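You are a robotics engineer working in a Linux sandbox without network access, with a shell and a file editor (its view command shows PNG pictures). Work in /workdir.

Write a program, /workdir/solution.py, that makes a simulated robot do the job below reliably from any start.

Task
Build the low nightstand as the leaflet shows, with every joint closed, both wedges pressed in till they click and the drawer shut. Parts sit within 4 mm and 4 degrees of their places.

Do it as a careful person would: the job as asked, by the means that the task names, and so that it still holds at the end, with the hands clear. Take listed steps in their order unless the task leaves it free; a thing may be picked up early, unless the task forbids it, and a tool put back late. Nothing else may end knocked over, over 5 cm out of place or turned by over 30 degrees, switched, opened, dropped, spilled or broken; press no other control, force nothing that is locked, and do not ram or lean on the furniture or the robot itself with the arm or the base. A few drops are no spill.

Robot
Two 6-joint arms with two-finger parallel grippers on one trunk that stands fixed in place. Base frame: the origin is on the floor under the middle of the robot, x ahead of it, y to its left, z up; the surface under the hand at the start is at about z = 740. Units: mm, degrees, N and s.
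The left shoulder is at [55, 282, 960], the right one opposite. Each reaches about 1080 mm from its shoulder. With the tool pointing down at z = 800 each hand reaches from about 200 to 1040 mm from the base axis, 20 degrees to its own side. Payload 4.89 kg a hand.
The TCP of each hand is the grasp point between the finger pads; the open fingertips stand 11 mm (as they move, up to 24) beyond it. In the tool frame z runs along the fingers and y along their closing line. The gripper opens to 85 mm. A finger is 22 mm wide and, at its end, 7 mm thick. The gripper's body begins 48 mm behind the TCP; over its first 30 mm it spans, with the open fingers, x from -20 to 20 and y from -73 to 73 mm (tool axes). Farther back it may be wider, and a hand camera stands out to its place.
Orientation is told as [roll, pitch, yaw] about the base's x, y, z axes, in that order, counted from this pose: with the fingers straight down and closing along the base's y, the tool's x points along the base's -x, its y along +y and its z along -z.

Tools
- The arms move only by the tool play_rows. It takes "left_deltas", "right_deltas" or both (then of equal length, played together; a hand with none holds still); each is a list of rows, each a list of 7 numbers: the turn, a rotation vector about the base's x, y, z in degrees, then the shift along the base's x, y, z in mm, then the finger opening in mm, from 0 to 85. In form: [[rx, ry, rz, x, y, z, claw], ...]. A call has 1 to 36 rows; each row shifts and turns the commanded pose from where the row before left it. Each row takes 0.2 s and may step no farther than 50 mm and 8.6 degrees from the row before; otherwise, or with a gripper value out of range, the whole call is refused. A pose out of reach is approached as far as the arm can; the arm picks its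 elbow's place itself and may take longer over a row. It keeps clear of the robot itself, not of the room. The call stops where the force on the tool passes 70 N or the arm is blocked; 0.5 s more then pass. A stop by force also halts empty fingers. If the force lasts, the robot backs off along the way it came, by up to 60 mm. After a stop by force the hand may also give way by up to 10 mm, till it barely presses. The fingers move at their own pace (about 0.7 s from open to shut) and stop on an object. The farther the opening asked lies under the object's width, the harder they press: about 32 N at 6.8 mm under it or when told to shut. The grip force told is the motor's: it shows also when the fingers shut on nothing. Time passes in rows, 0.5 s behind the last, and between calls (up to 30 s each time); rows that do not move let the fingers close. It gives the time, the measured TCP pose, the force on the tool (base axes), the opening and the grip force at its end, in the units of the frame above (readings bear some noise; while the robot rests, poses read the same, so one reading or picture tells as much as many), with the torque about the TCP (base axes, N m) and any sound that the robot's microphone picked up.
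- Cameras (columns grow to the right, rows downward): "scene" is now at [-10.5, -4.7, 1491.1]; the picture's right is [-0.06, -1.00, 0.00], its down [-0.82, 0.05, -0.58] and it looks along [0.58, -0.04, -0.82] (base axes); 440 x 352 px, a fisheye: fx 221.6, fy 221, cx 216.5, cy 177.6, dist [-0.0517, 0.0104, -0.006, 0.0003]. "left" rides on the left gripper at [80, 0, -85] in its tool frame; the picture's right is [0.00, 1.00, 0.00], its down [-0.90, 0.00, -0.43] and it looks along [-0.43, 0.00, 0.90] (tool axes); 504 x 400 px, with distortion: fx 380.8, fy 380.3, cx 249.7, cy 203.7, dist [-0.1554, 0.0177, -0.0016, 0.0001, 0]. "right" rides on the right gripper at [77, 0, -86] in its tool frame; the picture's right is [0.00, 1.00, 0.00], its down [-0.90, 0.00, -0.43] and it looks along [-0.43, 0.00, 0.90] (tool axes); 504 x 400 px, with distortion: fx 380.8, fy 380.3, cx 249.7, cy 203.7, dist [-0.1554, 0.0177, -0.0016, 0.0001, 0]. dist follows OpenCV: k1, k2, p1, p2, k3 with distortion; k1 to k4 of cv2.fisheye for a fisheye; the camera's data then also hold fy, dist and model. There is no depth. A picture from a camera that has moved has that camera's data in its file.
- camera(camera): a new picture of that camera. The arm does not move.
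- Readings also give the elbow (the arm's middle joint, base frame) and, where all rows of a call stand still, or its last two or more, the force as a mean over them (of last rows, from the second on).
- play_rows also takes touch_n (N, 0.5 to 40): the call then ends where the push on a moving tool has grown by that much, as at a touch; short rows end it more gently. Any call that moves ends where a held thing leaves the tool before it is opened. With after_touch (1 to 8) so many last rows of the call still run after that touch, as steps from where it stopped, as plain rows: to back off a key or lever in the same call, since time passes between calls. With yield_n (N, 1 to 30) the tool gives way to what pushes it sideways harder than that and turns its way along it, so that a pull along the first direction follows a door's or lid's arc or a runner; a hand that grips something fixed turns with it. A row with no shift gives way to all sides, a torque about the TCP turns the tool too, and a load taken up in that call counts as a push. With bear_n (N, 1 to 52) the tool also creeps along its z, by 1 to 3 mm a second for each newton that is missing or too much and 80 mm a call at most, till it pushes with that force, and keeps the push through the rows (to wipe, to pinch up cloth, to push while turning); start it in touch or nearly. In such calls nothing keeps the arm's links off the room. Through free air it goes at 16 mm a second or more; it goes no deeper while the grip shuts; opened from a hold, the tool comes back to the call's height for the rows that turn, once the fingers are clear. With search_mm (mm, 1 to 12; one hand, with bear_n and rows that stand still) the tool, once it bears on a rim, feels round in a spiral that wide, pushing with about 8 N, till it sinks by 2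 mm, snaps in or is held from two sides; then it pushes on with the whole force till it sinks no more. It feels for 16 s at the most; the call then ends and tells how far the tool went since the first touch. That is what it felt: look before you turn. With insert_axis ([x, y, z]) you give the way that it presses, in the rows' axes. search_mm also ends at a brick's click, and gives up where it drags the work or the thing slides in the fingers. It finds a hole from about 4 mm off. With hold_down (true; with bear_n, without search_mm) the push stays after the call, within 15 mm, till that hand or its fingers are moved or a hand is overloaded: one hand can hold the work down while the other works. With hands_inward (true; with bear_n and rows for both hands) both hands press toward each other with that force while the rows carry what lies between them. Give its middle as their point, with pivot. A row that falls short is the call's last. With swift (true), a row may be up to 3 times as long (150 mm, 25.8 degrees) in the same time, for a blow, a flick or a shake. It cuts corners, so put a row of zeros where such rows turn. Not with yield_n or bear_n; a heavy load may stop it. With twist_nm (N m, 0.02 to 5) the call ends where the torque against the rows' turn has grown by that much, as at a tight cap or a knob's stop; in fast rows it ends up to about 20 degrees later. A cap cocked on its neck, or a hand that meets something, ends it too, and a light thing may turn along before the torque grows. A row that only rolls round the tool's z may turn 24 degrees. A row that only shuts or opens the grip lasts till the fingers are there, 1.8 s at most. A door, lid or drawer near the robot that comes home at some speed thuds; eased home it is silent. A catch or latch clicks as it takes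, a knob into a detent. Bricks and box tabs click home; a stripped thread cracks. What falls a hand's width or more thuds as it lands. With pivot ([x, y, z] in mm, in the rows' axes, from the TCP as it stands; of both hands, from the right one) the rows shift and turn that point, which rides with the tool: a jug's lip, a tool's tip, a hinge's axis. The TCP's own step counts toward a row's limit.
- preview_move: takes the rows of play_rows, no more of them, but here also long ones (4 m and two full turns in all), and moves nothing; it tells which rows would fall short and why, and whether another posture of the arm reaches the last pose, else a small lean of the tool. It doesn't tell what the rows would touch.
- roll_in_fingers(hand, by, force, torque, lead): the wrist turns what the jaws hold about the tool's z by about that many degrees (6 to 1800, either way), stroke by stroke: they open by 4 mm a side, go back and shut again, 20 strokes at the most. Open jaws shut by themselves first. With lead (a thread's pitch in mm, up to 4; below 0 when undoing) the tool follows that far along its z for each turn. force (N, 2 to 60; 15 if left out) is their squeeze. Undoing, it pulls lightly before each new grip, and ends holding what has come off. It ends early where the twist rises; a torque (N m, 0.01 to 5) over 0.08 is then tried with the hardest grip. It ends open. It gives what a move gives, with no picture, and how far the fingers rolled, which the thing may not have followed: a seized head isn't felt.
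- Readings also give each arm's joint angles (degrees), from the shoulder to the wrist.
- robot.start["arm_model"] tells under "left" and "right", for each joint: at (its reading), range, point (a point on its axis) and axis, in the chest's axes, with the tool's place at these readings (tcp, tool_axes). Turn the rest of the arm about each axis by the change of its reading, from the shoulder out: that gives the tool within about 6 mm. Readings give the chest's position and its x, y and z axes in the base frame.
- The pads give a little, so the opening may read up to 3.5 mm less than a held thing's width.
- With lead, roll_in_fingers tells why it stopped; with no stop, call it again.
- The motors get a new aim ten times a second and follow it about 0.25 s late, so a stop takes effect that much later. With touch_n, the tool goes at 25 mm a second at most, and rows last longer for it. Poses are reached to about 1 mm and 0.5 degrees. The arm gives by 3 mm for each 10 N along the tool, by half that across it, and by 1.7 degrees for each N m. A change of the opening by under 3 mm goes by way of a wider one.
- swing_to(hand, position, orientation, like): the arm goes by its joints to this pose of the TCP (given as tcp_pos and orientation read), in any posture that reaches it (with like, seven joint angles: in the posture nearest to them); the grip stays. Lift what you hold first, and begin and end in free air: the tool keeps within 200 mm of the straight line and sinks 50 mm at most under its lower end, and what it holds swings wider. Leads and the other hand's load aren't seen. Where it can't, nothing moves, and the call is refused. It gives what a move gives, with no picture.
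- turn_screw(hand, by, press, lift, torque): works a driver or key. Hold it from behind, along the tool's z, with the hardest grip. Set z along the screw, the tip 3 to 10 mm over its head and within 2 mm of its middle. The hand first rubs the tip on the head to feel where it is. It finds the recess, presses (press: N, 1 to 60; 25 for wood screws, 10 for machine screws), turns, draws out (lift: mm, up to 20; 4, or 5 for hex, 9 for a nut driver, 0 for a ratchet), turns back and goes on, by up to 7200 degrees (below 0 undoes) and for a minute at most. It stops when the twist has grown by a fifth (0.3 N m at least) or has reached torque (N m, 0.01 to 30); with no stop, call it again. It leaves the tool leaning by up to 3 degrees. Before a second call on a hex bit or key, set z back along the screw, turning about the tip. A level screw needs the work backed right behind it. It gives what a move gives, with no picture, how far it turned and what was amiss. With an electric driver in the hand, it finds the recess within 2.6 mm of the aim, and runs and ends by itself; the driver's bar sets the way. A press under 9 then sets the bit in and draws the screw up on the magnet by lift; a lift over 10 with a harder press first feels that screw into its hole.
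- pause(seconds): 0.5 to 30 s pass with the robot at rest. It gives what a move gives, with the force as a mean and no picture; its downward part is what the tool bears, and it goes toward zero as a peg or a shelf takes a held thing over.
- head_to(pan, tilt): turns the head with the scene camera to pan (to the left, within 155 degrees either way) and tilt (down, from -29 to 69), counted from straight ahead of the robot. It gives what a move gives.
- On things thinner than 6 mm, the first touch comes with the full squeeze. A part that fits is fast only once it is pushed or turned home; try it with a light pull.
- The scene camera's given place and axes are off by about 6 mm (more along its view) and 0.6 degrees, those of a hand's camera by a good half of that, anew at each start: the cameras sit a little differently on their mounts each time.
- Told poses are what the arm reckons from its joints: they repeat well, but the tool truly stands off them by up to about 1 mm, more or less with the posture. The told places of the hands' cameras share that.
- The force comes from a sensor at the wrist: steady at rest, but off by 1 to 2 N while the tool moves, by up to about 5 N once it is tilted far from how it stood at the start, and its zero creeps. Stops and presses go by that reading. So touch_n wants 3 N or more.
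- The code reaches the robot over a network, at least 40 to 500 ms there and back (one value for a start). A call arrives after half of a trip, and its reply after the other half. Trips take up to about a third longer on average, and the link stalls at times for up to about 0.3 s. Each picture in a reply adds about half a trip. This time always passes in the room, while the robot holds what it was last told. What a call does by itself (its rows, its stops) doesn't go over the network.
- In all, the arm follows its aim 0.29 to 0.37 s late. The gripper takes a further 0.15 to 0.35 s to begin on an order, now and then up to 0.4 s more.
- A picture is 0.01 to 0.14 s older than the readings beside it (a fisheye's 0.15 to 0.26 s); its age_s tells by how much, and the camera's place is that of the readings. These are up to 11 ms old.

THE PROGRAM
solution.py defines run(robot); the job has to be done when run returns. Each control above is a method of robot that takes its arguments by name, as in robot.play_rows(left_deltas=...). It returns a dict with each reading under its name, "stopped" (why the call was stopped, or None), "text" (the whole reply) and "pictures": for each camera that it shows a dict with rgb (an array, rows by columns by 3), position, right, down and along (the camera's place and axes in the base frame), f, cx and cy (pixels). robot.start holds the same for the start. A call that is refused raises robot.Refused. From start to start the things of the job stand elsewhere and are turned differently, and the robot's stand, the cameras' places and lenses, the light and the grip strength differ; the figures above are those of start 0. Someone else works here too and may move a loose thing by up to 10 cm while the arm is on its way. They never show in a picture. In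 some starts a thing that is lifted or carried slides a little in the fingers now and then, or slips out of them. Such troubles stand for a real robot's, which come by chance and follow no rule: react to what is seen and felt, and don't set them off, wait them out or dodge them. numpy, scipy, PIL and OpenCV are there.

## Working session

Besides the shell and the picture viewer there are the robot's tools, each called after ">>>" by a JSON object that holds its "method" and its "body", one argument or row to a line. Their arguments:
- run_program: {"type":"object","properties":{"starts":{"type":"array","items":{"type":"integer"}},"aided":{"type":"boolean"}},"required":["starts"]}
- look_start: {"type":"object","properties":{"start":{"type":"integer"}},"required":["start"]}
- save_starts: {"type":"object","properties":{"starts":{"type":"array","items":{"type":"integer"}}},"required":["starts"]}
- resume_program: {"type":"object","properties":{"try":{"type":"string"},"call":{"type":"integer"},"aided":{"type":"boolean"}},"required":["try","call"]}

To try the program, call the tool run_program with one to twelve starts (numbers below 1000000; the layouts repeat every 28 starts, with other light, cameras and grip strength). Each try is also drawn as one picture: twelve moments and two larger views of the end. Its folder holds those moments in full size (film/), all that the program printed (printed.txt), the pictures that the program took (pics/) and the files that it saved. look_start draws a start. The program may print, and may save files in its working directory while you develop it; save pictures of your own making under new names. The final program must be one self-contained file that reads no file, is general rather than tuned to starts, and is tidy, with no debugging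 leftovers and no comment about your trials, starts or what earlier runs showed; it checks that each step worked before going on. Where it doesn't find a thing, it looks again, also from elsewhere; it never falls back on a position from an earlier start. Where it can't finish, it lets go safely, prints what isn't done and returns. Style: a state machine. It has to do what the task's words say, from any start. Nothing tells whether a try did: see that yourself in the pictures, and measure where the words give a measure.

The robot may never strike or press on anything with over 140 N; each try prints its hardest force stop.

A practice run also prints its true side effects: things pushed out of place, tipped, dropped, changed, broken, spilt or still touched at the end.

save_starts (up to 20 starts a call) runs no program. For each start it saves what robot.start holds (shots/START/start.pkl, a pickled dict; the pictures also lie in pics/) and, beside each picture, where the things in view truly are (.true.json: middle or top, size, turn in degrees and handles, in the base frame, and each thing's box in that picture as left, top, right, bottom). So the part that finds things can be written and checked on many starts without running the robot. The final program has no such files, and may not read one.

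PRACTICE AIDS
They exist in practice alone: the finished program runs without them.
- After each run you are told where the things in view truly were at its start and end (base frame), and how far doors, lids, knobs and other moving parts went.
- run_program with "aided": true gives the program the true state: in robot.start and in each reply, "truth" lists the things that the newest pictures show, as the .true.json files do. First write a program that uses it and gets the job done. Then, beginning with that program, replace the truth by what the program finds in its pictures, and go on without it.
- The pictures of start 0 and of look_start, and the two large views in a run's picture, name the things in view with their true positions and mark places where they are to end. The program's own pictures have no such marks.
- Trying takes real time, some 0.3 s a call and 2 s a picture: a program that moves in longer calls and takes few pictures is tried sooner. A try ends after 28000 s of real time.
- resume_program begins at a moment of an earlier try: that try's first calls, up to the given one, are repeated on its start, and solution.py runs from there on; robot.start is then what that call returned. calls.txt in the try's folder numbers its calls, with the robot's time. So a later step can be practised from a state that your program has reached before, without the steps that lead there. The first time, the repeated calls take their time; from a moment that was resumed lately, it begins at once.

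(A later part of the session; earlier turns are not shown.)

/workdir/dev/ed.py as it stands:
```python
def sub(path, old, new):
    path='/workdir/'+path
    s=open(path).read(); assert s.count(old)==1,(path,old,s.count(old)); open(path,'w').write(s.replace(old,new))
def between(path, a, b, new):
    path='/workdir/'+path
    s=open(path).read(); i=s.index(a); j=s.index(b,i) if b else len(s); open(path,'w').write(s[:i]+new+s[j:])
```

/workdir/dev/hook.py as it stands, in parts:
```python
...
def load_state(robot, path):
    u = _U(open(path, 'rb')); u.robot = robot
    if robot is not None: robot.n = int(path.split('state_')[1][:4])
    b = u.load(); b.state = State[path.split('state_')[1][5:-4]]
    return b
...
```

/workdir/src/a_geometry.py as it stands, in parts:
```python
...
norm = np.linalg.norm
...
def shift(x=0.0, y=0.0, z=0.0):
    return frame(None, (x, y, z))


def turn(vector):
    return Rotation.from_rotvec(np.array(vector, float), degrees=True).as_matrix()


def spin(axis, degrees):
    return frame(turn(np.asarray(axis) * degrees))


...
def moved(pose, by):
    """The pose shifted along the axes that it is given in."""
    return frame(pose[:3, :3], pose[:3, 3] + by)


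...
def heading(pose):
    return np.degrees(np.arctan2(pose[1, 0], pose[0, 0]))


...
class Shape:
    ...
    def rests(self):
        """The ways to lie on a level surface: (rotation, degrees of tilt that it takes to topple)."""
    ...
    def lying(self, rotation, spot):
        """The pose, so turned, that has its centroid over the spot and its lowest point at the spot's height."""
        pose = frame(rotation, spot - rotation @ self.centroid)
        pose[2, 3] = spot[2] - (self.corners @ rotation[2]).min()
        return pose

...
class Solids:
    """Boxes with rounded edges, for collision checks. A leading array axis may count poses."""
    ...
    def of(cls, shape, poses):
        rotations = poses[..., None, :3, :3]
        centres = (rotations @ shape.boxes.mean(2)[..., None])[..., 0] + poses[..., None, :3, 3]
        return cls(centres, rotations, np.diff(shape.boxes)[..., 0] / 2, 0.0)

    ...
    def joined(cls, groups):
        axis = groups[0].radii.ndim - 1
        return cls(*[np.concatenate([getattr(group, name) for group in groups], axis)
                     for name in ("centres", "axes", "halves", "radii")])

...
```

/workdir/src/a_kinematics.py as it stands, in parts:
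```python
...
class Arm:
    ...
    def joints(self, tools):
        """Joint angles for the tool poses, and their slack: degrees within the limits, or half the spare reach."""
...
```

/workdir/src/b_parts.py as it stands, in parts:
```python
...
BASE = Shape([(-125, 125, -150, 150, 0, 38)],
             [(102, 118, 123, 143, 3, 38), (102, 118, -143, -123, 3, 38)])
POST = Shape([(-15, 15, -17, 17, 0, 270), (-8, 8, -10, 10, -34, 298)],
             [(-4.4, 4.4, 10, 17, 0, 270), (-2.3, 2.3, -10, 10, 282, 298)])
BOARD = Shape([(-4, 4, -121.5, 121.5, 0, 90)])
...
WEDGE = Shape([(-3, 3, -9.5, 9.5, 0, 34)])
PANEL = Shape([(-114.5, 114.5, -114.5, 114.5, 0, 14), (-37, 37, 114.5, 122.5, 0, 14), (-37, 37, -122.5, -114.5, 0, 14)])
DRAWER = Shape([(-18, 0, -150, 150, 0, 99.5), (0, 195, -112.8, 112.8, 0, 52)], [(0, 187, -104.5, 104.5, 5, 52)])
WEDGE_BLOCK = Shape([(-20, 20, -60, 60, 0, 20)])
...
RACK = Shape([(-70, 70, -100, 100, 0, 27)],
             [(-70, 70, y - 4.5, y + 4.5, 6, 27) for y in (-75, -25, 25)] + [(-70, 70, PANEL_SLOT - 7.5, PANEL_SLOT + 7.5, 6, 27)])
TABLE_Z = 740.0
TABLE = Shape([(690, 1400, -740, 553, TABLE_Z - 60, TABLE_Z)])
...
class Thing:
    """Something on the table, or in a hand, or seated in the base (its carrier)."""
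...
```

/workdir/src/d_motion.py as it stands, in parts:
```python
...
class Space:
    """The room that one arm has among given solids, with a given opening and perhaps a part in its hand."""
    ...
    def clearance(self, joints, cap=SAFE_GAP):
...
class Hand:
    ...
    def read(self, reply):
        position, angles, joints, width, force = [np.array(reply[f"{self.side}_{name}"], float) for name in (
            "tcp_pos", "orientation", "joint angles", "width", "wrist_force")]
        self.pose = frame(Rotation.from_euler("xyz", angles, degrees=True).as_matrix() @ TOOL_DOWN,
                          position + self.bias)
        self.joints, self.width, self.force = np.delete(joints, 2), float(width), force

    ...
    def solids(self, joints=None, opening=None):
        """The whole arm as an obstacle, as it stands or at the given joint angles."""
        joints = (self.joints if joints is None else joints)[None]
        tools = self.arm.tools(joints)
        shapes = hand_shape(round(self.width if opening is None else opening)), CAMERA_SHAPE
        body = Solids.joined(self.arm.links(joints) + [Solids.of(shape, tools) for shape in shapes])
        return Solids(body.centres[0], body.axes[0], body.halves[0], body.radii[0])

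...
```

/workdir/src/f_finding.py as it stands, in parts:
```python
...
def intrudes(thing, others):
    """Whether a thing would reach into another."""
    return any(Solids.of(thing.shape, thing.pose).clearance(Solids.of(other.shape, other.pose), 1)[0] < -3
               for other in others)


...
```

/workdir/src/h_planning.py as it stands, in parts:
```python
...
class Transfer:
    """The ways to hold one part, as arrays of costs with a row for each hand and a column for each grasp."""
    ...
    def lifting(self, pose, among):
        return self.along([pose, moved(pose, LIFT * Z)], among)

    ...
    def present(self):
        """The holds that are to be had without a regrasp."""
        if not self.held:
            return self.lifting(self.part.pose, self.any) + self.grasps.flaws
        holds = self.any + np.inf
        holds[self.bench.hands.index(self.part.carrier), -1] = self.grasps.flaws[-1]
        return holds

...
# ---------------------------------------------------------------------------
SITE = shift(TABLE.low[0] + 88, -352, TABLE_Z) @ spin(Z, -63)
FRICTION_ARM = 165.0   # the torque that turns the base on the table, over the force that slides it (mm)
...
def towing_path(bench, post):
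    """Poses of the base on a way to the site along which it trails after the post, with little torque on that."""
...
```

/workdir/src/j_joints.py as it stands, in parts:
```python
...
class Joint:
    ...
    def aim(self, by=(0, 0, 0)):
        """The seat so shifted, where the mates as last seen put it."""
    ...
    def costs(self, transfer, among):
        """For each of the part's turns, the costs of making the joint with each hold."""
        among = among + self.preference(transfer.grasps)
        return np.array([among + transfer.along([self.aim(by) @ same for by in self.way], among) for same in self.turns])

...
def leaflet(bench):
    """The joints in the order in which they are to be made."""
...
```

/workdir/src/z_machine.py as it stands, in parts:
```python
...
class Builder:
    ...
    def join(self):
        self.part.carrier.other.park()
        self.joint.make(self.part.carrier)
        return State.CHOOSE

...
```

```bash
cd /workdir; cat > /tmp/t.py <<'E'
exec(open('/workdir/dev/env.py').read())
B = load_state(None, '/tmp/mock0_state_0000_CHOOSE.pkl'); b = B.bench
j = B.joints[1]; T = Transfer(b, B.part); g = T.grasps; h = b.right
tools = j.aim() @ g.poses
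q, s = h.arm.joints(tools); ok = np.flatnonzero((s > 2))
for t in b.things + b.furniture:
    if t is B.part: continue
    sp = Space(h.arm, Solids.of(t.shape, t.pose), 42)
    c = sp.clearance(q[ok]); print(t.name, (c > 2.5).sum(), c.max())
sp = Space(h.arm, b.solids([B.part]), 42); c = sp.clearance(q[ok])
for i in np.argsort(-c)[:12]:
    k = ok[i]; print(c[i].round(1), g.poses[k][:3,3].round(), g.poses[k][:3,2].round(2), g.poses[k][:3,0].round(2), g.widths[k], g.covers[k].round(2), q[k].round(), s[k].round())
print(np.unique(g.poses[:,2,3].round()))
print(np.unique(g.poses[:,:3,2].round(2),axis=0))
E
python /tmp/t.py
```

```text
base 240 22.0
wedge block 447 22.0
left side arm 192 22.0
right side arm 443 22.0
post 12 22.0
top panel 447 22.0
drawer 447 22.0
back board 447 22.0
back board 447 22.0
back board 447 22.0
wedge 447 22.0
wedge 447 22.0
rack 447 22.0
table 240 22.0
backdrop 447 22.0
22.0 [ 19.   0. 217.] [-0.5  -0.   -0.87] [-0.87  0.    0.5 ] 34.0 0.41 [   1.   53.   42.  109.  117. -119.] 25.0
22.0 [ 19.   0. 205.] [-0.5  -0.   -0.87] [-0.87  0.    0.5 ] 34.0 0.41 [   1.   53.   44.  111.  117. -119.] 27.0
22.0 [ 13.   0. 217.] [-0.5  -0.   -0.87] [-0.87  0.    0.5 ] 34.0 0.69 [   1.   53.   42.  109.  117. -119.] 24.0
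22.0 [ 13.   0. 205.] [-0.5  -0.   -0.87] [-0.87  0.    0.5 ] 34.0 0.69 [   1.   54.   43.  111.  117. -119.] 26.0
22.0 [ 19.   0. 217.] [-0.5  -0.   -0.87] [ 0.87  0.   -0.5 ] 34.0 0.41 [  1.  53.  42. 109. 117.  61.] 25.0
22.0 [ 13.   0. 217.] [-0.5  -0.   -0.87] [ 0.87  0.   -0.5 ] 34.0 0.69 [  1.  53.  42. 109. 117.  61.] 24.0
22.0 [  0.  21. 205.] [-0.   -0.5  -0.87] [ 0.   -0.87  0.5 ] 30.0 0.41 [-13.  42.  66. 132.  71. 144.] 29.0
22.0 [  0.  21. 217.] [-0.   -0.5  -0.87] [ 0.    0.87 -0.5 ] 30.0 0.41 [-13.  42.  65. 131.  71. -36.] 47.0
22.0 [  0.  20. 205.] [-0.   -0.5  -0.87] [ 0.   -0.87  0.5 ] 30.0 0.44 [-13.  42.  66. 132.  71. 144.] 29.0
22.0 [  0.  20. 217.] [-0.   -0.5  -0.87] [ 0.   -0.87  0.5 ] 30.0 0.44 [-13.  42.  65. 131.  71. 144.] 29.0
22.0 [  0.  21. 217.] [-0.   -0.5  -0.87] [ 0.   -0.87  0.5 ] 30.0 0.41 [-13.  42.  65. 131.  71. 144.] 29.0
22.0 [  0.  20. 217.] [-0.   -0.5  -0.87] [ 0.    0.87 -0.5 ] 30.0 0.44 [-13.  42.  65. 131.  71. -36.] 47.0
[ 49.  51.  54.  57.  61.  63.  65.  66.  68.  69.  71.  73.  75.  77.  78.  80.  81.  83.  85.  87.  89.  90.  92.  93.  95.  97.  99. 101. 102. 104. 105. 107. 109. 111. 113. 114. 116. 117. 119. 121. 123. 125. 126.
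 128. 129. 131. 133. 135. 137. 138. 140. 141. 143. 145. 147. 149. 150. 152. 153. 155. 157. 159. 161. 162. 164. 165. 167. 169. 171. 173. 174. 176. 177. 179. 181. 183. 185. 186. 188. 189. 191. 193. 195. 197. 198. 200.
 201. 203. 205. 209. 212. 215. 217.]
[[-1.    0.    0.  ]
 [-0.97 -0.   -0.26]
 [-0.97  0.    0.26]
 [-0.87 -0.   -0.5 ]
 [-0.87  0.    0.5 ]
 [-0.71 -0.   -0.71]
 [-0.71  0.    0.71]
 [-0.5  -0.   -0.87]
 [-0.5   0.    0.87]
 [ 0.   -1.    0.  ]
 [-0.   -0.97 -0.26]
 [ 0.   -0.97  0.26]
 [-0.   -0.87 -0.5 ]
 [ 0.   -0.87  0.5 ]
 [-0.   -0.71 -0.71]
 [ 0.   -0.71  0.71]
 [-0.   -0.5  -0.87]
 [ 0.   -0.5   0.87]
 [ 0.    0.5  -0.87]
 [ 0.    0.5   0.87]
 [ 0.    0.71 -0.71]
 [ 0.    0.71  0.71]
 [ 0.    0.87 -0.5 ]
 [ 0.    0.87  0.5 ]
 [ 0.    0.97 -0.26]
 [ 0.    0.97  0.26]
 [ 0.    1.    0.  ]
 [ 0.5   0.   -0.87]
 [ 0.5   0.    0.87]
 [ 0.71  0.   -0.71]
 [ 0.71  0.    0.71]
 [ 0.87  0.   -0.5 ]
 [ 0.87  0.    0.5 ]
 [ 0.97  0.   -0.26]
 [ 0.97  0.    0.26]
 [ 1.    0.    0.  ]]
```

```bash
cd /workdir; cat > dev/feas.py <<'E'
exec(open('/workdir/dev/env.py').read())
B = load_state(None, '/workdir/dev/lay/state_0001_CHOOSE.pkl'); b = B.bench
orig = list(b.things)
def study(th, xc, yc, verbose=False, only=None):
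    b.base.pose = shift(xc, yc, 740) @ spin(Z, th)
    b.things = [t for t in orig if t.shape in (BASE, RACK, WEDGE_BLOCK, PANEL, DRAWER)]
    if intrudes(b.base, [t for t in b.things if t is not b.base]): print(th, xc, yc, 'intrudes'); return
    out = []
    for n, j in enumerate(leaflet(b)):
        part = next((t for t in b.things if t.shape is j.shape and t.carrier is None), None)
        new = Thing(j.name, j.shape, j.seat)
        if n and (only is None or n in only):
            T = Transfer(b, part or new); among = T.any + T.grasps.flaws
            if part: among = T.present()
            if j.shape is BOARD: j.turns = j.turns[:1]
            c = j.costs(T, among).min(0)
            out.append('/'.join('%4.1f' % r.min() if np.isfinite(r).any() else '  - ' for r in c))
            if verbose:
                for h, r in zip(b.hands, c):
                    if np.isfinite(r).any():
                        i = r.argmin(); g = T.grasps; P = j.aim() @ g.poses[i]
                        print('   ', j.name, h.side, r[i].round(1), np.isfinite(r).sum(), 'w', g.widths[i], 'cover', g.covers[i].round(2), 'local', g.poses[i][:3, 3], g.poses[i][:3, 2], 'dir', P[:3, 2], 'cam', P[:3, 0], *h.arm.joints(P[None]))
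        if part: b.things.remove(part)
        new.carrier = b.base; b.things.append(new); j.part = new
    print('%4d %4d %4d' % (th, xc, yc), '|'.join(out), flush=True)
if __name__ == '__main__':
    print(' ' * 14, '|'.join('%9s' % s for s in 'postL b1 b2 b3 armL armR wL wR panel drawer'.split()))
    for a in eval(sys.argv[1]): study(*a)
E
time python dev/feas.py "[(-63,778,-352,True)]"; (python dev/feas.py "[(t,x,y) for t in (-90,-75,-63,-50) for x in (780,830) for y in (-300,-360,-420)]" > /tmp/f1 & python dev/feas.py "[(t,x,y) for t in (-35,-20,0,20) for x in (780,830) for y in (-300,-360,-420)]" > /tmp/f2; wait); cat /tmp/f1 /tmp/f2
```

```text
                   postL|       b1|       b2|       b3|     armL|     armR|       wL|       wR|    panel|   drawer
    lowest back board right 2.2 6 w 8.0 cover 0.46 local [  0.   -48.    96.19] [-0. -0. -1.] dir [-0. -0. -1.] cam [ 0.89  0.45 -0.  ] [[-14.71  38.46  78.29 116.76  90.   138.29]] [34.71]
    middle back board right 0.0 157 w 8.0 cover 1.0 local [ 0.    0.   51.19] [-0. -0. -1.] dir [-0. -0. -1.] cam [ 0.89  0.45 -0.  ] [[-12.28  41.62  65.67 107.29  90.   140.72]] [32.28]
    top back board right 0.0 474 w 8.0 cover 1.0 local [ 0.    0.   51.19] [-0. -0. -1.] dir [-0. -0. -1.] cam [ 0.89  0.45 -0.  ] [[-12.28  38.85  56.98  95.83  90.   140.72]] [32.28]
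    left side arm left 1.9 12 w 38.0 cover 0.53 local [-185.42  -17.43    9.  ] [0.97 0.26 0.  ] dir [ 0.67 -0.74  0.  ] cam [0.74 0.67 0.  ] [[ 27.25  71.82  38.41 200.23  69.25 -90.  ]] [20.2]
    left side arm right 1.5 134 w 38.0 cover 0.35 local [-119.25  -25.27    9.  ] [0.5  0.87 0.  ] dir [ 1.   -0.05  0.  ] cam [-0.05 -1.    0.  ] [[  0.38  46.76  91.83 228.59  93.38 -90.  ]] [36.41]
    right side arm left 1.9 20 w 38.0 cover 0.53 local [-185.42   17.22    9.  ] [ 0.97 -0.26  0.  ] dir [ 0.21 -0.98  0.  ] cam [0.98 0.21 0.  ] [[ 34.09  64.81  53.16 207.97  46.09 -90.  ]] [30.09]
    right side arm right 1.4 307 w 26.0 cover 0.69 local [-112.62   -4.     26.  ] [-0. -0. -1.] dir [-0.  0. -1.] cam [ 0.45 -0.89 -0.  ] [[ -12.24   12.47   86.18   98.65   90.   -129.24]] [43.76]
    left wedge right 1.4 208 w 6.0 cover 0.32 local [ 0.    7.61 42.18] [-0.   -0.5  -0.87] dir [-0.45 -0.23 -0.87] cam [ 0.77  0.39 -0.5 ] [[ -2.6   66.37   0.    39.71 104.3  153.81]] [-88.69]
    right wedge right 1.1 442 w 6.0 cover 0.46 local [ 0.    0.   41.22] [-0. -0. -1.] dir [-0. -0. -1.] cam [ 0.89  0.45 -0.  ] [[-19.72  20.66  71.46  92.11  90.   133.28]] [39.72]
    top panel left 1.0 23 w 14.0 cover 1.0 local [-94.6   -3.91   7.  ] [0.97 0.26 0.  ] dir [ 0.67 -0.74  0.  ] cam [-0.74 -0.67  0.  ] [[ 34.67  63.08  57.14 210.22  76.67  90.  ]] [36.92]
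    drawer left 3.2 5 w 18.0 cover 1.0 local [-9.   -7.45 77.17] [ 0.    0.5  -0.87] dir [ 0.45  0.23 -0.87] cam [0.77 0.39 0.5 ] [[  44.42   70.59    0.     81.01  118.29 -111.22]] [-20.59]
 -63  778 -352   - /  - |  - / 2.2|  - / 0.0|  - / 0.0| 1.9/ 1.5| 1.9/ 1.4|  - / 1.4|  - / 1.1| 1.0/  - | 3.2/  - 
                   postL|       b1|       b2|       b3|     armL|     armR|       wL|       wR|    panel|   drawer
 -90  780 -300   - / 0.8|  - / 0.1|  - / 0.0|  - / 0.0| 3.7/ 1.5| 2.0/ 1.4|  - / 1.3| 2.9/ 1.1| 1.0/  - | 1.2/  - 
 -90  780 -360   - / 1.6|  - / 0.1|  - / 0.0|  - / 0.0|  - / 1.5| 2.4/ 1.4|  - / 1.3|  - / 1.1| 1.2/  - | 1.8/  - 
 -90  780 -420   - /  - |  - / 0.4|  - / 0.0|  - / 0.0|  - / 1.5|  - / 1.4|  - / 1.4|  - / 1.1| 2.0/  - | 3.6/  - 
 -90  830 -300   - /  - |  - / 2.4|  - / 0.0|  - / 0.0|  - / 1.5| 2.0/ 1.4|  - / 1.4|  - / 1.1| 1.5/  - | 1.6/  - 
 -90  830 -360   - /  - |  - / 2.3|  - / 0.0|  - / 0.0|  - / 1.5|  - / 1.4|  - / 1.4|  - / 1.1| 2.0/  - | 3.0/  - 
 -90  830 -420   - /  - |  - / 2.2|  - / 0.1|  - / 0.0|  - / 1.5|  - / 1.4|  - / 1.4|  - / 1.1|  - /  - |  - /  - 
 -75  780 -300   - /  - |  - / 1.5|  - / 0.0|  - / 0.0| 2.7/ 1.5| 2.0/ 1.4|  - / 1.4|  - / 1.1| 1.0/  - | 0.8/  - 
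 -75  780 -360   - /  - |  - / 1.6|  - / 0.0|  - / 0.0|  - / 1.5| 1.9/ 1.4|  - / 1.4|  - / 1.1| 1.0/  - | 1.9/  - 
 -75  780 -420   - /  - |  - / 1.7|  - / 0.0|  - / 0.0|  - / 1.5| 3.0/ 1.4|  - / 1.4|  - / 1.1| 1.0/  - | 4.6/  - 
 -75  830 -300   - /  - |  - / 2.5|  - / 0.0|  - / 0.0|  - / 1.5| 2.1/ 1.4|  - / 1.4|  - / 1.1| 1.0/  - | 1.3/  - 
 -75  830 -360   - /  - |  - / 2.7|  - / 0.0|  - / 0.0|  - / 1.5| 2.9/ 1.4|  - / 1.4|  - / 1.1| 1.0/  - | 3.5/  - 
 -75  830 -420   - /  - |  - / 3.1|  - / 0.0|  - / 0.0|  - / 1.5|  - / 1.4|  - / 1.4|  - / 1.1| 2.8/  - |  - /  - 
-63 780 -300 intrudes
 -63  780 -360   - /  - |  - / 2.3|  - / 0.0|  - / 0.0| 1.9/ 1.5| 1.9/ 1.4|  - / 1.4|  - / 1.1| 1.0/  - |  - /  - 
 -63  780 -420   - /  - |  - / 3.2|  - / 0.0|  - / 0.0|  - / 1.5| 1.9/ 1.4|  - / 1.4|  - / 1.1| 1.0/  - |  - /  - 
 -63  830 -300   - /  - |  - /  - |  - / 0.0|  - / 0.0| 2.1/ 1.5| 1.9/ 1.4|  - / 1.4|  - / 1.1| 1.0/  - | 2.0/  - 
 -63  830 -360   - /  - |  - /  - |  - / 0.0|  - / 0.0|  - / 1.5| 1.9/ 1.4|  - / 1.4|  - / 1.1| 1.0/  - |  - /  - 
 -63  830 -420   - /  - |  - /  - |  - / 0.0|  - / 0.0|  - / 1.5|  - / 1.4|  - / 1.4|  - / 1.1| 2.0/  - |  - /  - 
-50 780 -300 intrudes
 -50  780 -360   - / 1.1|  - / 1.4|  - / 0.0|  - / 0.0| 1.9/ 1.3| 1.9/ 1.4|  - / 1.4|  - / 1.1| 1.0/  - |  - /  - 
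 -50  780 -420   - / 0.8|  - / 1.2|  - / 0.0|  - / 0.0| 2.3/ 1.4| 2.2/ 1.4|  - / 1.4|  - / 1.1| 1.0/  - |  - /  - 
 -50  830 -300   - /  - |  - / 3.4|  - / 0.0|  - / 0.0| 1.9/ 1.5| 1.9/ 1.4|  - / 1.4|  - / 1.1| 1.0/  - |  - /  - 
 -50  830 -360   - / 1.1|  - /  - |  - / 0.1|  - / 0.0| 2.0/ 1.4| 1.9/ 1.4|  - / 1.4|  - / 1.1| 1.0/  - |  - /  - 
 -50  830 -420   - / 0.8|  - /  - |  - / 0.1|  - / 0.0|  - / 1.3|  - / 1.4|  - / 1.4|  - / 1.1| 2.2/  - |  - /  - 
                   postL|       b1|       b2|       b3|     armL|     armR|       wL|       wR|    panel|   drawer
-35 780 -300 intrudes
-35 780 -360 intrudes
 -35  780 -420   - / 0.6|  - / 2.0|  - / 0.0|  - / 0.0| 1.9/ 1.5|  - / 1.4|  - / 1.4|  - / 1.1| 1.0/  - |  - /  - 
-35 830 -300 intrudes
 -35  830 -360   - / 0.6|  - /  - |  - / 1.0|  - / 0.0| 1.9/ 1.5| 2.9/ 1.4|  - / 1.4|  - / 1.3| 1.0/  - |  - /  - 
 -35  830 -420   - / 0.6|  - /  - |  - / 1.5|  - / 0.3|  - / 1.5|  - / 1.4|  - / 1.4|  - / 1.3| 1.9/  - |  - /  - 
-20 780 -300 intrudes
 -20  780 -360   - / 0.6|  - /  - |  - / 0.5|  - / 0.0| 1.9/ 1.4|  - / 1.4|  - / 1.4|  - / 1.3| 1.0/  - |  - /  - 
 -20  780 -420   - / 0.6|  - /  - |  - / 1.0|  - / 0.3| 3.9/ 1.4|  - / 1.4|  - / 1.4|  - / 1.4| 1.2/  - |  - /  - 
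-20 830 -300 intrudes
 -20  830 -360   - / 0.6|  - /  - |  - /  - |  - / 2.2| 2.2/ 1.5|  - / 1.4|  - / 1.4|  - / 1.4| 1.0/  - |  - /  - 
 -20  830 -420   - / 0.6|  - /  - |  - /  - |  - /  - |  - / 1.5|  - / 1.4|  - / 1.8|  - / 1.8| 2.8/  - |  - /  - 
0 780 -300 intrudes
   0  780 -360   - / 0.6|  - /  - |  - /  - |  - /  - | 2.8/ 1.4|  - / 1.4|  - / 1.8|  - / 1.8| 1.6/  - |  - /  - 
   0  780 -420   - / 0.6|  - /  - |  - /  - |  - /  - |  - / 1.4|  - / 1.4|  - / 1.8|  - / 1.8| 3.3/  - |  - /  - 
0 830 -300 intrudes
   0  830 -360   - / 0.6|  - /  - |  - /  - |  - /  - |  - / 1.5|  - / 1.4|  - / 1.8|  - / 1.8| 2.1/  - |  - /  - 
   0  830 -420   - / 0.6|  - /  - |  - /  - |  - /  - |  - / 1.4|  - / 1.4|  - / 1.8|  - / 1.8|  - /  - |  - /  - 
20 780 -300 intrudes
  20  780 -360  0.5/ 0.6|  - /  - |  - / 1.4|  - / 1.1|  - / 1.4|  - / 1.4| 1.3/ 1.8|  - / 1.8|  - /  - |  - /  - 
  20  780 -420  0.4/ 0.6|  - / 2.0|  - / 0.6|  - / 0.1|  - / 1.4|  - / 1.4| 1.5/ 1.4|  - / 1.8|  - /  - |  - /  - 
20 830 -300 intrudes
  20  830 -360  1.5/ 0.6|  - /  - |  - /  - |  - /  - |  - / 1.4|  - / 1.8| 2.1/ 1.8|  - / 1.8|  - /  - |  - /  - 
  20  830 -420  3.1/ 0.6|  - /  - |  - /  - |  - /  - |  - / 1.4|  - / 1.8|  - / 1.8|  - / 1.8|  - /  - |  - /  - 
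real	0m8.616s
user	0m7.247s
sys	0m1.364s
```

```bash
cd /workdir; (python dev/feas.py "[(t,x,y) for t in (-110,-100,-95) for x in (760,780,800) for y in (-310,-335,-360)]" > /tmp/f1 & python dev/feas.py "[(t,x,y) for t in (-90,-85,-80) for x in (760,780,800) for y in (-310,-335,-360)]" > /tmp/f2; wait); cat /tmp/f1 /tmp/f2; python dev/feas.py "[(-90,775,-320,True)]"
```

```text
                   postL|       b1|       b2|       b3|     armL|     armR|       wL|       wR|    panel|   drawer
-110 760 -310 intrudes
-110  760 -335   - / 0.6|  - / 0.0|  - / 0.0|  - / 0.0|  - / 1.7| 2.0/ 1.4|  - / 1.3| 1.3/ 1.1| 2.1/  - | 1.6/  - 
-110  760 -360   - / 0.6|  - / 0.0|  - / 0.0|  - / 0.0|  - / 1.7| 3.1/ 1.4|  - / 1.3| 1.3/ 1.1| 2.8/  - | 2.7/  - 
-110 780 -310 intrudes
-110  780 -335   - / 0.6|  - / 0.0|  - / 0.0|  - / 0.0|  - / 1.7| 3.0/ 1.4|  - / 1.3| 1.3/ 1.1| 3.0/  - | 2.6/  - 
-110  780 -360   - / 0.6|  - / 0.0|  - / 0.0|  - / 0.0|  - / 1.7|  - / 1.4|  - / 1.3| 1.5/ 1.1|  - /  - |  - /  - 
-110 800 -310 intrudes
-110  800 -335   - / 0.6|  - / 0.0|  - / 0.0|  - / 0.0|  - / 1.7|  - / 1.4|  - / 1.3| 1.3/ 1.1|  - /  - |  - /  - 
-110  800 -360   - / 0.6|  - / 0.0|  - / 0.0|  - / 0.0|  - / 1.8|  - / 1.4|  - / 1.3| 2.1/ 1.1|  - /  - |  - /  - 
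-100  760 -310   - / 0.6|  - / 0.0|  - / 0.0|  - / 0.0|  - / 1.6| 2.0/ 1.4|  - / 1.3| 2.2/ 1.1| 1.6/  - | 1.2/  - 
-100  760 -335   - / 0.6|  - / 0.0|  - / 0.0|  - / 0.0|  - / 1.5| 2.0/ 1.4|  - / 1.3| 3.2/ 1.1| 1.7/  - | 1.2/  - 
-100  760 -360   - / 0.6|  - / 0.0|  - / 0.0|  - / 0.0|  - / 1.5| 2.0/ 1.4|  - / 1.3|  - / 1.1| 1.7/  - | 1.5/  - 
-100  780 -310   - / 0.6|  - / 0.0|  - / 0.0|  - / 0.0|  - / 1.7| 2.0/ 1.4|  - / 1.3| 2.9/ 1.1| 1.7/  - | 1.2/  - 
-100  780 -335   - / 0.6|  - / 0.0|  - / 0.0|  - / 0.0|  - / 1.5| 2.0/ 1.4|  - / 1.3|  - / 1.1| 1.7/  - | 1.4/  - 
-100  780 -360   - / 0.6|  - / 0.0|  - / 0.0|  - / 0.0|  - / 1.5| 2.9/ 1.4|  - / 1.3|  - / 1.1| 1.7/  - | 2.5/  - 
-100  800 -310   - / 0.6|  - / 0.1|  - / 0.0|  - / 0.0|  - / 1.8| 2.0/ 1.4|  - / 1.3| 3.8/ 1.1| 1.7/  - | 1.3/  - 
-100  800 -335   - / 0.6|  - / 0.1|  - / 0.0|  - / 0.0|  - / 1.5| 2.7/ 1.4|  - / 1.3|  - / 1.1| 1.7/  - | 2.4/  - 
-100  800 -360   - / 0.6|  - / 0.1|  - / 0.0|  - / 0.0|  - / 1.5| 4.1/ 1.4|  - / 1.3|  - / 1.1| 2.2/  - | 4.3/  - 
 -95  760 -310   - / 0.6|  - / 0.0|  - / 0.0|  - / 0.0| 3.6/ 1.5| 2.0/ 1.4|  - / 1.3| 2.2/ 1.1| 1.0/  - | 1.2/  - 
 -95  760 -335   - / 0.6|  - / 0.0|  - / 0.0|  - / 0.0|  - / 1.5| 2.0/ 1.4|  - / 1.3| 3.5/ 1.1| 1.0/  - | 1.2/  - 
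 -95  760 -360   - / 0.6|  - / 0.0|  - / 0.0|  - / 0.0|  - / 1.5| 2.0/ 1.4|  - / 1.3|  - / 1.1| 1.3/  - | 1.2/  - 
 -95  780 -310   - / 0.6|  - / 0.0|  - / 0.0|  - / 0.0|  - / 1.5| 2.0/ 1.4|  - / 1.3| 3.1/ 1.1| 1.0/  - | 1.2/  - 
 -95  780 -335   - / 0.6|  - / 0.0|  - / 0.0|  - / 0.0|  - / 1.5| 2.0/ 1.4|  - / 1.3|  - / 1.1| 1.3/  - | 1.2/  - 
 -95  780 -360   - / 0.6|  - / 0.1|  - / 0.0|  - / 0.0|  - / 1.5| 2.5/ 1.4|  - / 1.3|  - / 1.1| 1.7/  - | 2.1/  - 
 -95  800 -310   - / 0.6|  - / 0.2|  - / 0.0|  - / 0.0|  - / 1.5| 2.0/ 1.4|  - / 1.4|  - / 1.1| 1.6/  - | 1.2/  - 
 -95  800 -335   - / 0.8|  - / 0.2|  - / 0.0|  - / 0.0|  - / 1.5| 2.3/ 1.4|  - / 1.4|  - / 1.1| 1.7/  - | 1.9/  - 
 -95  800 -360   - / 1.1|  - / 0.4|  - / 0.0|  - / 0.0|  - / 1.5| 3.5/ 1.4|  - / 1.4|  - / 1.1| 1.7/  - | 3.2/  - 
                   postL|       b1|       b2|       b3|     armL|     armR|       wL|       wR|    panel|   drawer
 -90  760 -310   - / 0.6|  - / 0.0|  - / 0.0|  - / 0.0| 3.1/ 1.5| 2.0/ 1.4|  - / 1.3| 2.5/ 1.1| 1.0/  - | 1.2/  - 
 -90  760 -335   - / 0.6|  - / 0.0|  - / 0.0|  - / 0.0|  - / 1.5| 2.0/ 1.4|  - / 1.3| 3.8/ 1.1| 1.0/  - | 1.2/  - 
 -90  760 -360   - / 0.8|  - / 0.0|  - / 0.0|  - / 0.0|  - / 1.5| 2.0/ 1.4|  - / 1.3|  - / 1.1| 1.0/  - | 1.2/  - 
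 -90  780 -310   - / 0.8|  - / 0.1|  - / 0.0|  - / 0.0|  - / 1.5| 2.0/ 1.4|  - / 1.3| 3.4/ 1.1| 1.0/  - | 1.2/  - 
 -90  780 -335   - / 1.0|  - / 0.1|  - / 0.0|  - / 0.0|  - / 1.5| 2.0/ 1.4|  - / 1.3|  - / 1.1| 1.0/  - | 1.2/  - 
 -90  780 -360   - / 1.6|  - / 0.1|  - / 0.0|  - / 0.0|  - / 1.5| 2.4/ 1.4|  - / 1.3|  - / 1.1| 1.2/  - | 1.8/  - 
 -90  800 -310   - / 1.9|  - / 0.6|  - / 0.0|  - / 0.0|  - / 1.5| 2.0/ 1.4|  - / 1.4|  - / 1.1| 1.0/  - | 1.2/  - 
 -90  800 -335   - /  - |  - / 0.8|  - / 0.0|  - / 0.0|  - / 1.5| 2.1/ 1.4|  - / 1.4|  - / 1.1| 1.3/  - | 1.6/  - 
 -90  800 -360   - /  - |  - / 1.0|  - / 0.0|  - / 0.0|  - / 1.5| 3.3/ 1.4|  - / 1.4|  - / 1.1| 1.7/  - | 2.8/  - 
 -85  760 -310   - / 0.9|  - / 0.0|  - / 0.0|  - / 0.0| 2.7/ 1.5| 2.0/ 1.4|  - / 1.3| 2.9/ 1.1| 1.0/  - | 0.8/  - 
 -85  760 -335   - / 1.4|  - / 0.0|  - / 0.0|  - / 0.0| 4.0/ 1.5| 2.0/ 1.4|  - / 1.3|  - / 1.1| 1.0/  - | 1.2/  - 
 -85  760 -360   - / 1.9|  - / 0.0|  - / 0.0|  - / 0.0|  - / 1.5| 2.0/ 1.4|  - / 1.3|  - / 1.1| 1.0/  - | 1.2/  - 
 -85  780 -310   - /  - |  - / 0.3|  - / 0.0|  - / 0.0| 3.8/ 1.5| 2.0/ 1.4|  - / 1.4| 3.8/ 1.1| 1.0/  - | 1.2/  - 
 -85  780 -335   - /  - |  - / 0.4|  - / 0.0|  - / 0.0|  - / 1.5| 2.0/ 1.4|  - / 1.4|  - / 1.1| 1.0/  - | 1.2/  - 
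 -85  780 -360   - /  - |  - / 0.6|  - / 0.0|  - / 0.0|  - / 1.5| 2.4/ 1.4|  - / 1.4|  - / 1.1| 1.0/  - | 1.7/  - 
 -85  800 -310   - /  - |  - / 1.3|  - / 0.0|  - / 0.0|  - / 1.5| 2.0/ 1.4|  - / 1.4|  - / 1.1| 1.0/  - | 1.2/  - 
 -85  800 -335   - /  - |  - / 1.3|  - / 0.0|  - / 0.0|  - / 1.5| 2.1/ 1.4|  - / 1.4|  - / 1.1| 1.0/  - | 1.4/  - 
 -85  800 -360   - /  - |  - / 1.5|  - / 0.0|  - / 0.0|  - / 1.5| 3.3/ 1.4|  - / 1.4|  - / 1.1| 1.2/  - | 2.6/  - 
 -80  760 -310   - /  - |  - / 0.2|  - / 0.0|  - / 0.0| 2.4/ 1.5| 2.0/ 1.4|  - / 1.3| 3.4/ 1.1| 1.0/  - | 0.8/  - 
 -80  760 -335   - /  - |  - / 0.2|  - / 0.0|  - / 0.0| 3.7/ 1.5| 2.0/ 1.4|  - / 1.3|  - / 1.1| 1.0/  - | 1.2/  - 
 -80  760 -360   - /  - |  - / 0.4|  - / 0.0|  - / 0.0|  - / 1.5| 2.0/ 1.4|  - / 1.3|  - / 1.1| 1.0/  - | 1.2/  - 
 -80  780 -310   - /  - |  - / 0.8|  - / 0.0|  - / 0.0| 3.5/ 1.5| 2.0/ 1.4|  - / 1.4|  - / 1.1| 1.0/  - | 1.2/  - 
 -80  780 -335   - /  - |  - / 0.9|  - / 0.0|  - / 0.0|  - / 1.5| 2.0/ 1.4|  - / 1.4|  - / 1.1| 1.0/  - | 1.2/  - 
 -80  780 -360   - /  - |  - / 1.1|  - / 0.0|  - / 0.0|  - / 1.5| 2.6/ 1.4|  - / 1.4|  - / 1.1| 1.0/  - | 1.7/  - 
 -80  800 -310   - /  - |  - / 1.8|  - / 0.0|  - / 0.0|  - / 1.5| 2.0/ 1.4|  - / 1.4|  - / 1.1| 1.0/  - | 1.2/  - 
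 -80  800 -335   - /  - |  - / 1.7|  - / 0.0|  - / 0.0|  - / 1.5| 2.2/ 1.4|  - / 1.4|  - / 1.1| 1.0/  - | 1.4/  - 
 -80  800 -360   - /  - |  - / 1.7|  - / 0.0|  - / 0.0|  - / 1.5| 3.0/ 1.4|  - / 1.4|  - / 1.1| 1.0/  - | 2.6/  - 
                   postL|       b1|       b2|       b3|     armL|     armR|       wL|       wR|    panel|   drawer
    left post right 0.8 35 w 34.0 cover 0.79 local [-9.76  0.   82.78] [ 0.71  0.   -0.71] dir [-0.    0.71 -0.71] cam [ 0.   -0.71 -0.71] [[ -21.55   63.79   38.18   81.8    48.88 -119.19]] [19.94]
    lowest back board right 0.1 65 w 8.0 cover 1.0 local [ 0.   36.   69.19] [-0. -0. -1.] dir [-0. -0. -1.] cam [-1. -0.  0.] [[-11.04  43.19  74.23 117.43  90.   -11.04]] [48.96]
    middle back board right 0.0 200 w 8.0 cover 1.0 local [ 0.    0.   51.19] [-0. -0. -1.] dir [-0. -0. -1.] cam [-1. -0.  0.] [[-11.6   34.36  78.07 112.43  90.   -11.6 ]] [48.4]
    top back board right 0.0 581 w 8.0 cover 1.0 local [ 0.    0.   51.19] [-0. -0. -1.] dir [-0. -0. -1.] cam [-1. -0.  0.] [[-11.6   30.74  70.14 100.89  90.   -11.6 ]] [48.4]
    left side arm right 1.5 80 w 38.0 cover 0.35 local [-119.25  -25.27    9.  ] [0.5  0.87 0.  ] dir [ 0.87 -0.5   0.  ] cam [-0.5  -0.87  0.  ] [[  8.78  53.73  76.72 220.45 128.78 -90.  ]] [35.22]
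    right side arm left 2.0 38 w 26.0 cover 0.53 local [-116.77   -4.     30.79] [ 0.71  0.   -0.71] dir [ 0.   -0.71 -0.71] cam [-0.    0.71 -0.71] [[ 34.63  48.46  47.6  125.66  54.42 -45.67]] [32.18]
    right side arm right 1.4 289 w 26.0 cover 0.69 local [-112.62   -4.     26.  ] [-0. -0. -1.] dir [-0.  0. -1.] cam [ 0. -1. -0.] [[ -3.13  11.41  87.48  98.89  90.   -93.13]] [51.41]
    left wedge right 1.3 250 w 6.0 cover 0.4 local [ 0.   -3.94 40.7 ] [ 0.    0.26 -0.97] dir [ 0.26  0.   -0.97] cam [-0.97 -0.   -0.26] [[-10.61  41.62  43.81 100.18  87.27 -10.25]] [26.95]
    right wedge left 3.7 2 w 19.0 cover 0.14 local [12.84  0.   33.41] [-0.87 -0.   -0.5 ] dir [-0.    0.87 -0.5 ] cam [-0.    0.5   0.87] [[ 55.21  73.77   0.    18.88 119.62 -19.16]] [-195.5]
    right wedge right 1.1 454 w 6.0 cover 0.46 local [ 0.    0.   41.22] [-0. -0. -1.] dir [-0. -0. -1.] cam [ 1.  0. -0.] [[-14.29  10.28  84.84  95.11  90.   165.71]] [7.29]
    top panel left 1.0 17 w 14.0 cover 1.0 local [-94.6   -3.91   7.  ] [0.97 0.26 0.  ] dir [ 0.26 -0.97  0.  ] cam [-0.97 -0.26  0.  ] [[ 23.06  70.03  42.47 202.5   38.06  90.  ]] [22.06]
    drawer left 1.2 33 w 18.0 cover 0.94 local [-9.    0.55 89.17] [ 0.    0.5  -0.87] dir [ 0.5   0.   -0.87] cam [-0.87 -0.   -0.5 ] [[ 37.49  62.25  16.84 103.7  107.72  33.6 ]] [1.9]
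 -90  775 -320   - / 0.8|  - / 0.1|  - / 0.0|  - / 0.0|  - / 1.5| 2.0/ 1.4|  - / 1.3| 3.7/ 1.1| 1.0/  - | 1.2/  - 
```

```bash
cd /workdir; python - <<'E'
exec(open('dev/ed.py').read())
sub('src/h_planning.py', "SITE = shift(TABLE.low[0] + 88, -352, TABLE_Z) @ spin(Z, -63)", "SITE = shift(TABLE.low[0] + 85, -328, TABLE_Z) @ spin(Z, -96)")
E
cat > /tmp/t.py <<'E'
exec(open('/workdir/dev/env.py').read())
for n in (0,1,6,8,11):
    B = load_state(None, f'/workdir/dev/lay/state_{n:04d}_CHOOSE.pkl'); b = B.bench
    post = Thing('post', POST, B.joints[0].seat); post.carrier = b.base
    path = towing_path(b, post)
    st = np.array([(*p[:2,3], heading(p)) for p in path])
    steps = np.diff(st, axis=0) * (1,1,np.radians(FRICTION_ARM)); hw = (st[1:]+st[:-1])/2
    lev = np.array([turn(Z*a) @ post.local[:3,3] for a in hw[:,2]]); L = norm(steps,axis=1)
    tq = (FRICTION_ARM*steps[:,2] - lev[:,0]*steps[:,1] + lev[:,1]*steps[:,0])/L*5.5e-3
    fixed = Solids.joined([Solids.of(t.shape, t.pose) for t in b.things if t.shape in (RACK, WEDGE_BLOCK)])
    print(st.round().tolist()); print('   torque', tq, 'gap', Solids.of(BASE, np.array(path)).clearance(fixed, 50).round())
E
python /tmp/t.py;  V=1 python dev/mock.py 0
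```

```text
[[954.0, -115.0, 4.0], [958.0, -158.0, -5.0], [957.0, -201.0, -14.0], [948.0, -244.0, -24.0], [931.0, -283.0, -33.0], [907.0, -317.0, -44.0], [875.0, -341.0, -55.0], [838.0, -353.0, -68.0], [802.0, -348.0, -82.0], [775.0, -328.0, -96.0]]
   torque [-0.03 -0.04 -0.05 -0.06 -0.07 -0.08 -0.09 -0.1  -0.11] gap [34. 50. 50. 50. 50. 50. 50. 50. 50. 27.]
[[962.0, -101.0, 1.0], [965.0, -144.0, -8.0], [962.0, -186.0, -17.0], [953.0, -229.0, -26.0], [937.0, -268.0, -35.0], [913.0, -304.0, -45.0], [881.0, -330.0, -56.0], [844.0, -346.0, -68.0], [806.0, -345.0, -82.0], [775.0, -328.0, -96.0]]
   torque [-0.03 -0.03 -0.04 -0.05 -0.06 -0.08 -0.09 -0.1  -0.11] gap [22. 48. 50. 50. 50. 50. 50. 50. 50. 27.]
[[926.0, -94.0, -2.0], [937.0, -141.0, -9.0], [940.0, -187.0, -16.0], [937.0, -234.0, -24.0], [924.0, -277.0, -33.0], [902.0, -315.0, -43.0], [872.0, -343.0, -54.0], [835.0, -357.0, -67.0], [800.0, -351.0, -81.0], [775.0, -328.0, -96.0]]
   torque [-0.03 -0.04 -0.05 -0.06 -0.08 -0.09 -0.11 -0.12 -0.12] gap [14. 32. 41. 50. 50. 50. 50. 50. 50. 28.]
[[917.0, -120.0, 4.0], [929.0, -165.0, -4.0], [934.0, -210.0, -12.0], [931.0, -255.0, -20.0], [919.0, -297.0, -30.0], [896.0, -333.0, -41.0], [865.0, -358.0, -53.0], [828.0, -366.0, -67.0], [795.0, -355.0, -81.0], [775.0, -328.0, -96.0]]
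   torque [-0.04 -0.05 -0.06 -0.07 -0.08 -0.1  -0.11 -0.12 -0.12] gap [18. 35. 46. 50. 50. 50. 50. 50. 50. 28.]
[[917.0, -118.0, 3.0], [929.0, -162.0, -4.0], [934.0, -206.0, -12.0], [931.0, -251.0, -20.0], [919.0, -293.0, -30.0], [897.0, -330.0, -40.0], [866.0, -355.0, -53.0], [830.0, -365.0, -66.0], [796.0, -355.0, -81.0], [775.0, -328.0, -96.0]]
   torque [-0.04 -0.05 -0.06 -0.07 -0.08 -0.1  -0.11 -0.12 -0.12] gap [15. 30. 40. 50. 50. 50. 50. 50. 50. 28.]
0: right post PICK_UP hand 1 w 34.0 cover 0.46 [-20.   0. 133.] [1. 0. 0.] station [ 911. -188.  793.] 3.0s
right post SET_DOWN hand 1 w 34.0 cover 0.46 [-20.  -0. 133.] [ 1. -0.  0.] station [ 911. -188.  793.] 1.8s
right post PICK_UP hand 1 w 34.0 cover 0.58 [-16.   0. 119.] [ 0.71  0.   -0.71] station None 0.2s
right post JOIN hand 1 w 34.0 cover 0.58 [-16.   0. 119.] [ 0.71  0.   -0.71] station None 0.0s
left side arm PICK_UP hand 1 w 38.0 cover 0.38 [-113.  -24.    9.] [0. 1. 0.] station [ 768. -625.  756.] 5.3s
left side arm SET_DOWN hand 1 w 38.0 cover 0.38 [-113.  -24.    9.] [ 0.  1. -0.] station [ 768. -625.  756.] 3.1s
left post PICK_UP hand 1 w 34.0 cover 0.53 [-18.   0. 140.] [ 0.87  0.   -0.5 ] station [ 916. -190.  793.] 2.7s
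left post SET_DOWN hand 1 w 34.0 cover 0.53 [-18.  -0. 140.] [ 0.87 -0.   -0.5 ] station [ 916. -190.  793.] 2.0s
right side arm PICK_UP hand 1 w 38.0 cover 0.35 [-106.   25.    9.] [-0.5  -0.87 -0.  ] station [741.  77. 796.] 2.3s
right side arm SET_DOWN hand 1 w 38.0 cover 0.35 [-106.   25.    9.] [-0.5  -0.87  0.  ] station [741.  77. 796.] 2.2s
SET_DOWN: the right hand has no free way
PR down PR [right post] PR down PR down pull PR down RECOVER right side arm {'rows': 639, 'looks': 21, 'carry': 47.79999999999999} 37s
```

```bash
cd /workdir; cat > /tmp/t.py <<'E'
exec(open('/workdir/dev/env.py').read())
B = load_state(None, '/workdir/dev/lay/state_0001_CHOOSE.pkl'); b = B.bench
b.base.pose = SITE
b.things = [t for t in b.things if t.shape in (BASE, RACK, WEDGE_BLOCK, PANEL, DRAWER, WEDGE)]
J = leaflet(b); which = int(sys.argv[1])
for j in J[:which]:
    t = Thing(j.name, j.shape, j.seat); t.carrier = b.base; b.things.append(t); j.part = t
j = J[which]; part = Thing(j.name, j.shape, np.eye(4)); T = Transfer(b, part)
wanted = j.costs(T, T.any).min(0) + T.grasps.flaws
print(j.name, np.isfinite(wanted).sum(1))
xs = range(740, 1021, 40)
for rot, st in j.shape.rests[:4]:
    print('rest up', rot[2].round(2), 'steady %.0f' % st)
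    if st < 14: continue
    for y in list(range(-680, -500, 40)) + list(range(-120, 41, 40)):
        row = []
        for x in xs:
            best = np.inf; n = 0
            for yaw in range(0, 360, 30):
                P = j.shape.lying(turn(Z * yaw) @ rot, np.array([x, y, 740.]))
                if Solids.of(j.shape, moved(P, 14 * Z)).clearance(T.obstacles, 13)[0] < 12: continue
                c = (T.lifting(P, wanted) + wanted).min(); best = min(best, c); n += np.isfinite(c)
            row.append('%4.1f(%2d)' % (best, n) if n else '    -   ')
        if any('(' in r for r in row): print('%5d' % y, *row)
E
(python /tmp/t.py 5 > /tmp/f1 & python /tmp/t.py 6 > /tmp/f2; wait); cat /tmp/f1 /tmp/f2
```

```text
left side arm [ 0 87]
rest up [-0. -1.  0.] steady 73
 -680  1.5(12)  1.5(10)  1.5( 9)  1.5( 8)  1.5( 7)  1.5( 5)  1.5( 5)  1.5( 3)
 -640  1.5(10)  1.5(10)  1.5( 7)  1.5( 6)  1.5( 5)  1.5( 4)  1.5( 4)  1.5( 3)
 -600  1.5( 8)  1.5( 7)  1.5( 4)  1.5( 4)  1.5( 2)  1.5( 3)  1.5( 3)  1.5( 3)
 -560  1.5( 3)  1.5( 3)  1.5( 1)  1.5( 1)  1.5( 2)  1.5( 2)  1.5( 2)  1.5( 3)
 -520     -        -        -        -        -        -     1.6( 1)  1.5( 1)
 -120     -        -        -        -     1.5( 1)  1.5( 2)  1.5( 2)  1.5( 2)
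  -80     -        -        -        -     1.5( 2)  1.5( 4)  1.5( 3)  1.6( 2)
  -40     -        -        -        -     1.5( 2)  1.5( 3)  1.5( 2)  2.5( 2)
    0     -        -        -        -        -        -     1.5( 1)  3.7( 1)
rest up [ 0.    1.   -0.08] steady 36
rest up [-0.  0. -1.] steady 17
rest up [0. 0. 1.] steady 16
 -680  2.5( 9)  1.8( 7)  1.5( 7)  1.5( 7)  1.5( 6)  3.0( 5)  3.3( 4)  3.3( 4)
 -640  2.8( 7)  2.2( 7)  1.5( 7)  1.5( 6)  1.5( 6)  3.0( 6)  3.3( 3)  3.3( 3)
 -600  2.7( 7)  2.4( 7)  1.8( 7)  1.5( 5)  1.5( 6)  3.0( 4)  3.3( 3)  3.3( 2)
 -560  1.6( 5)  2.4( 3)  2.7( 3)  2.7( 4)  3.2( 3)  3.3( 3)  3.3( 3)  3.3( 2)
 -520  2.4( 2)  2.7( 2)  3.0( 2)  3.3( 2)  3.6( 2)  3.3( 2)  3.3( 2)  3.3( 2)
 -120     -        -        -        -     3.3( 2)  3.3( 2)  3.3( 2)  4.2( 2)
  -80     -        -        -        -     3.3( 3)  3.3( 3)  3.3( 3)  4.2( 3)
  -40     -        -     4.0( 1)  3.7( 1)  3.4( 3)  3.3( 3)  4.2( 3)  4.2( 2)
    0  3.3( 1)  2.4( 2)  2.3( 2)  3.8( 1)  3.9( 1)  4.1( 1)  4.2( 2)  4.2( 2)
   40  1.6( 2)  1.5( 2)     -        -        -        -        -     4.7( 1)
right side arm [ 24 315]
rest up [0. 1. 0.] steady 73
rest up [-0.   -1.   -0.08] steady 36
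rest up [-0.  0. -1.] steady 17
rest up [0. 0. 1.] steady 16
 -680  1.4(12)  1.4(12)  1.4(12)  1.4(12)  1.5(12)  1.8(12)  1.8( 8)  1.8( 8)
 -640  1.4(12)  1.4(12)  1.4(12)  1.4(12)  1.4(12)  1.8(12)  1.8( 9)  1.8( 6)
 -600  1.4(12)  1.4(12)  1.4(12)  1.4(11)  1.4(11)  1.8(11)  1.8(10)  1.8( 6)
 -560  1.4( 6)  1.4( 6)  1.4( 6)  1.4( 6)  1.4( 7)  1.8( 8)  1.8( 7)  1.8( 5)
 -520  1.4( 2)  1.4( 2)  1.6( 2)  2.1( 2)  1.8( 2)  1.8( 5)  1.8( 5)  1.8( 6)
 -120     -        -        -        -     1.8( 6)  1.8( 6)  1.8( 5)  3.1( 3)
  -80     -        -     1.4( 2)  1.4( 5)  1.8(10)  1.8( 7)  1.8( 6)  3.1( 1)
  -40     -        -     1.4( 3)  1.7( 5)  1.8( 8)  1.9( 6)  2.0( 6)  2.4( 2)
    0  1.4( 3)  1.4( 5)  1.4( 5)  1.8( 4)  1.8( 2)  1.9( 3)  2.0( 4)  3.0( 2)
   40  1.4( 4)  1.4( 5)  1.8( 2)  1.8( 1)  1.9( 1)  2.1( 1)  2.4( 2)  4.8( 1)
```

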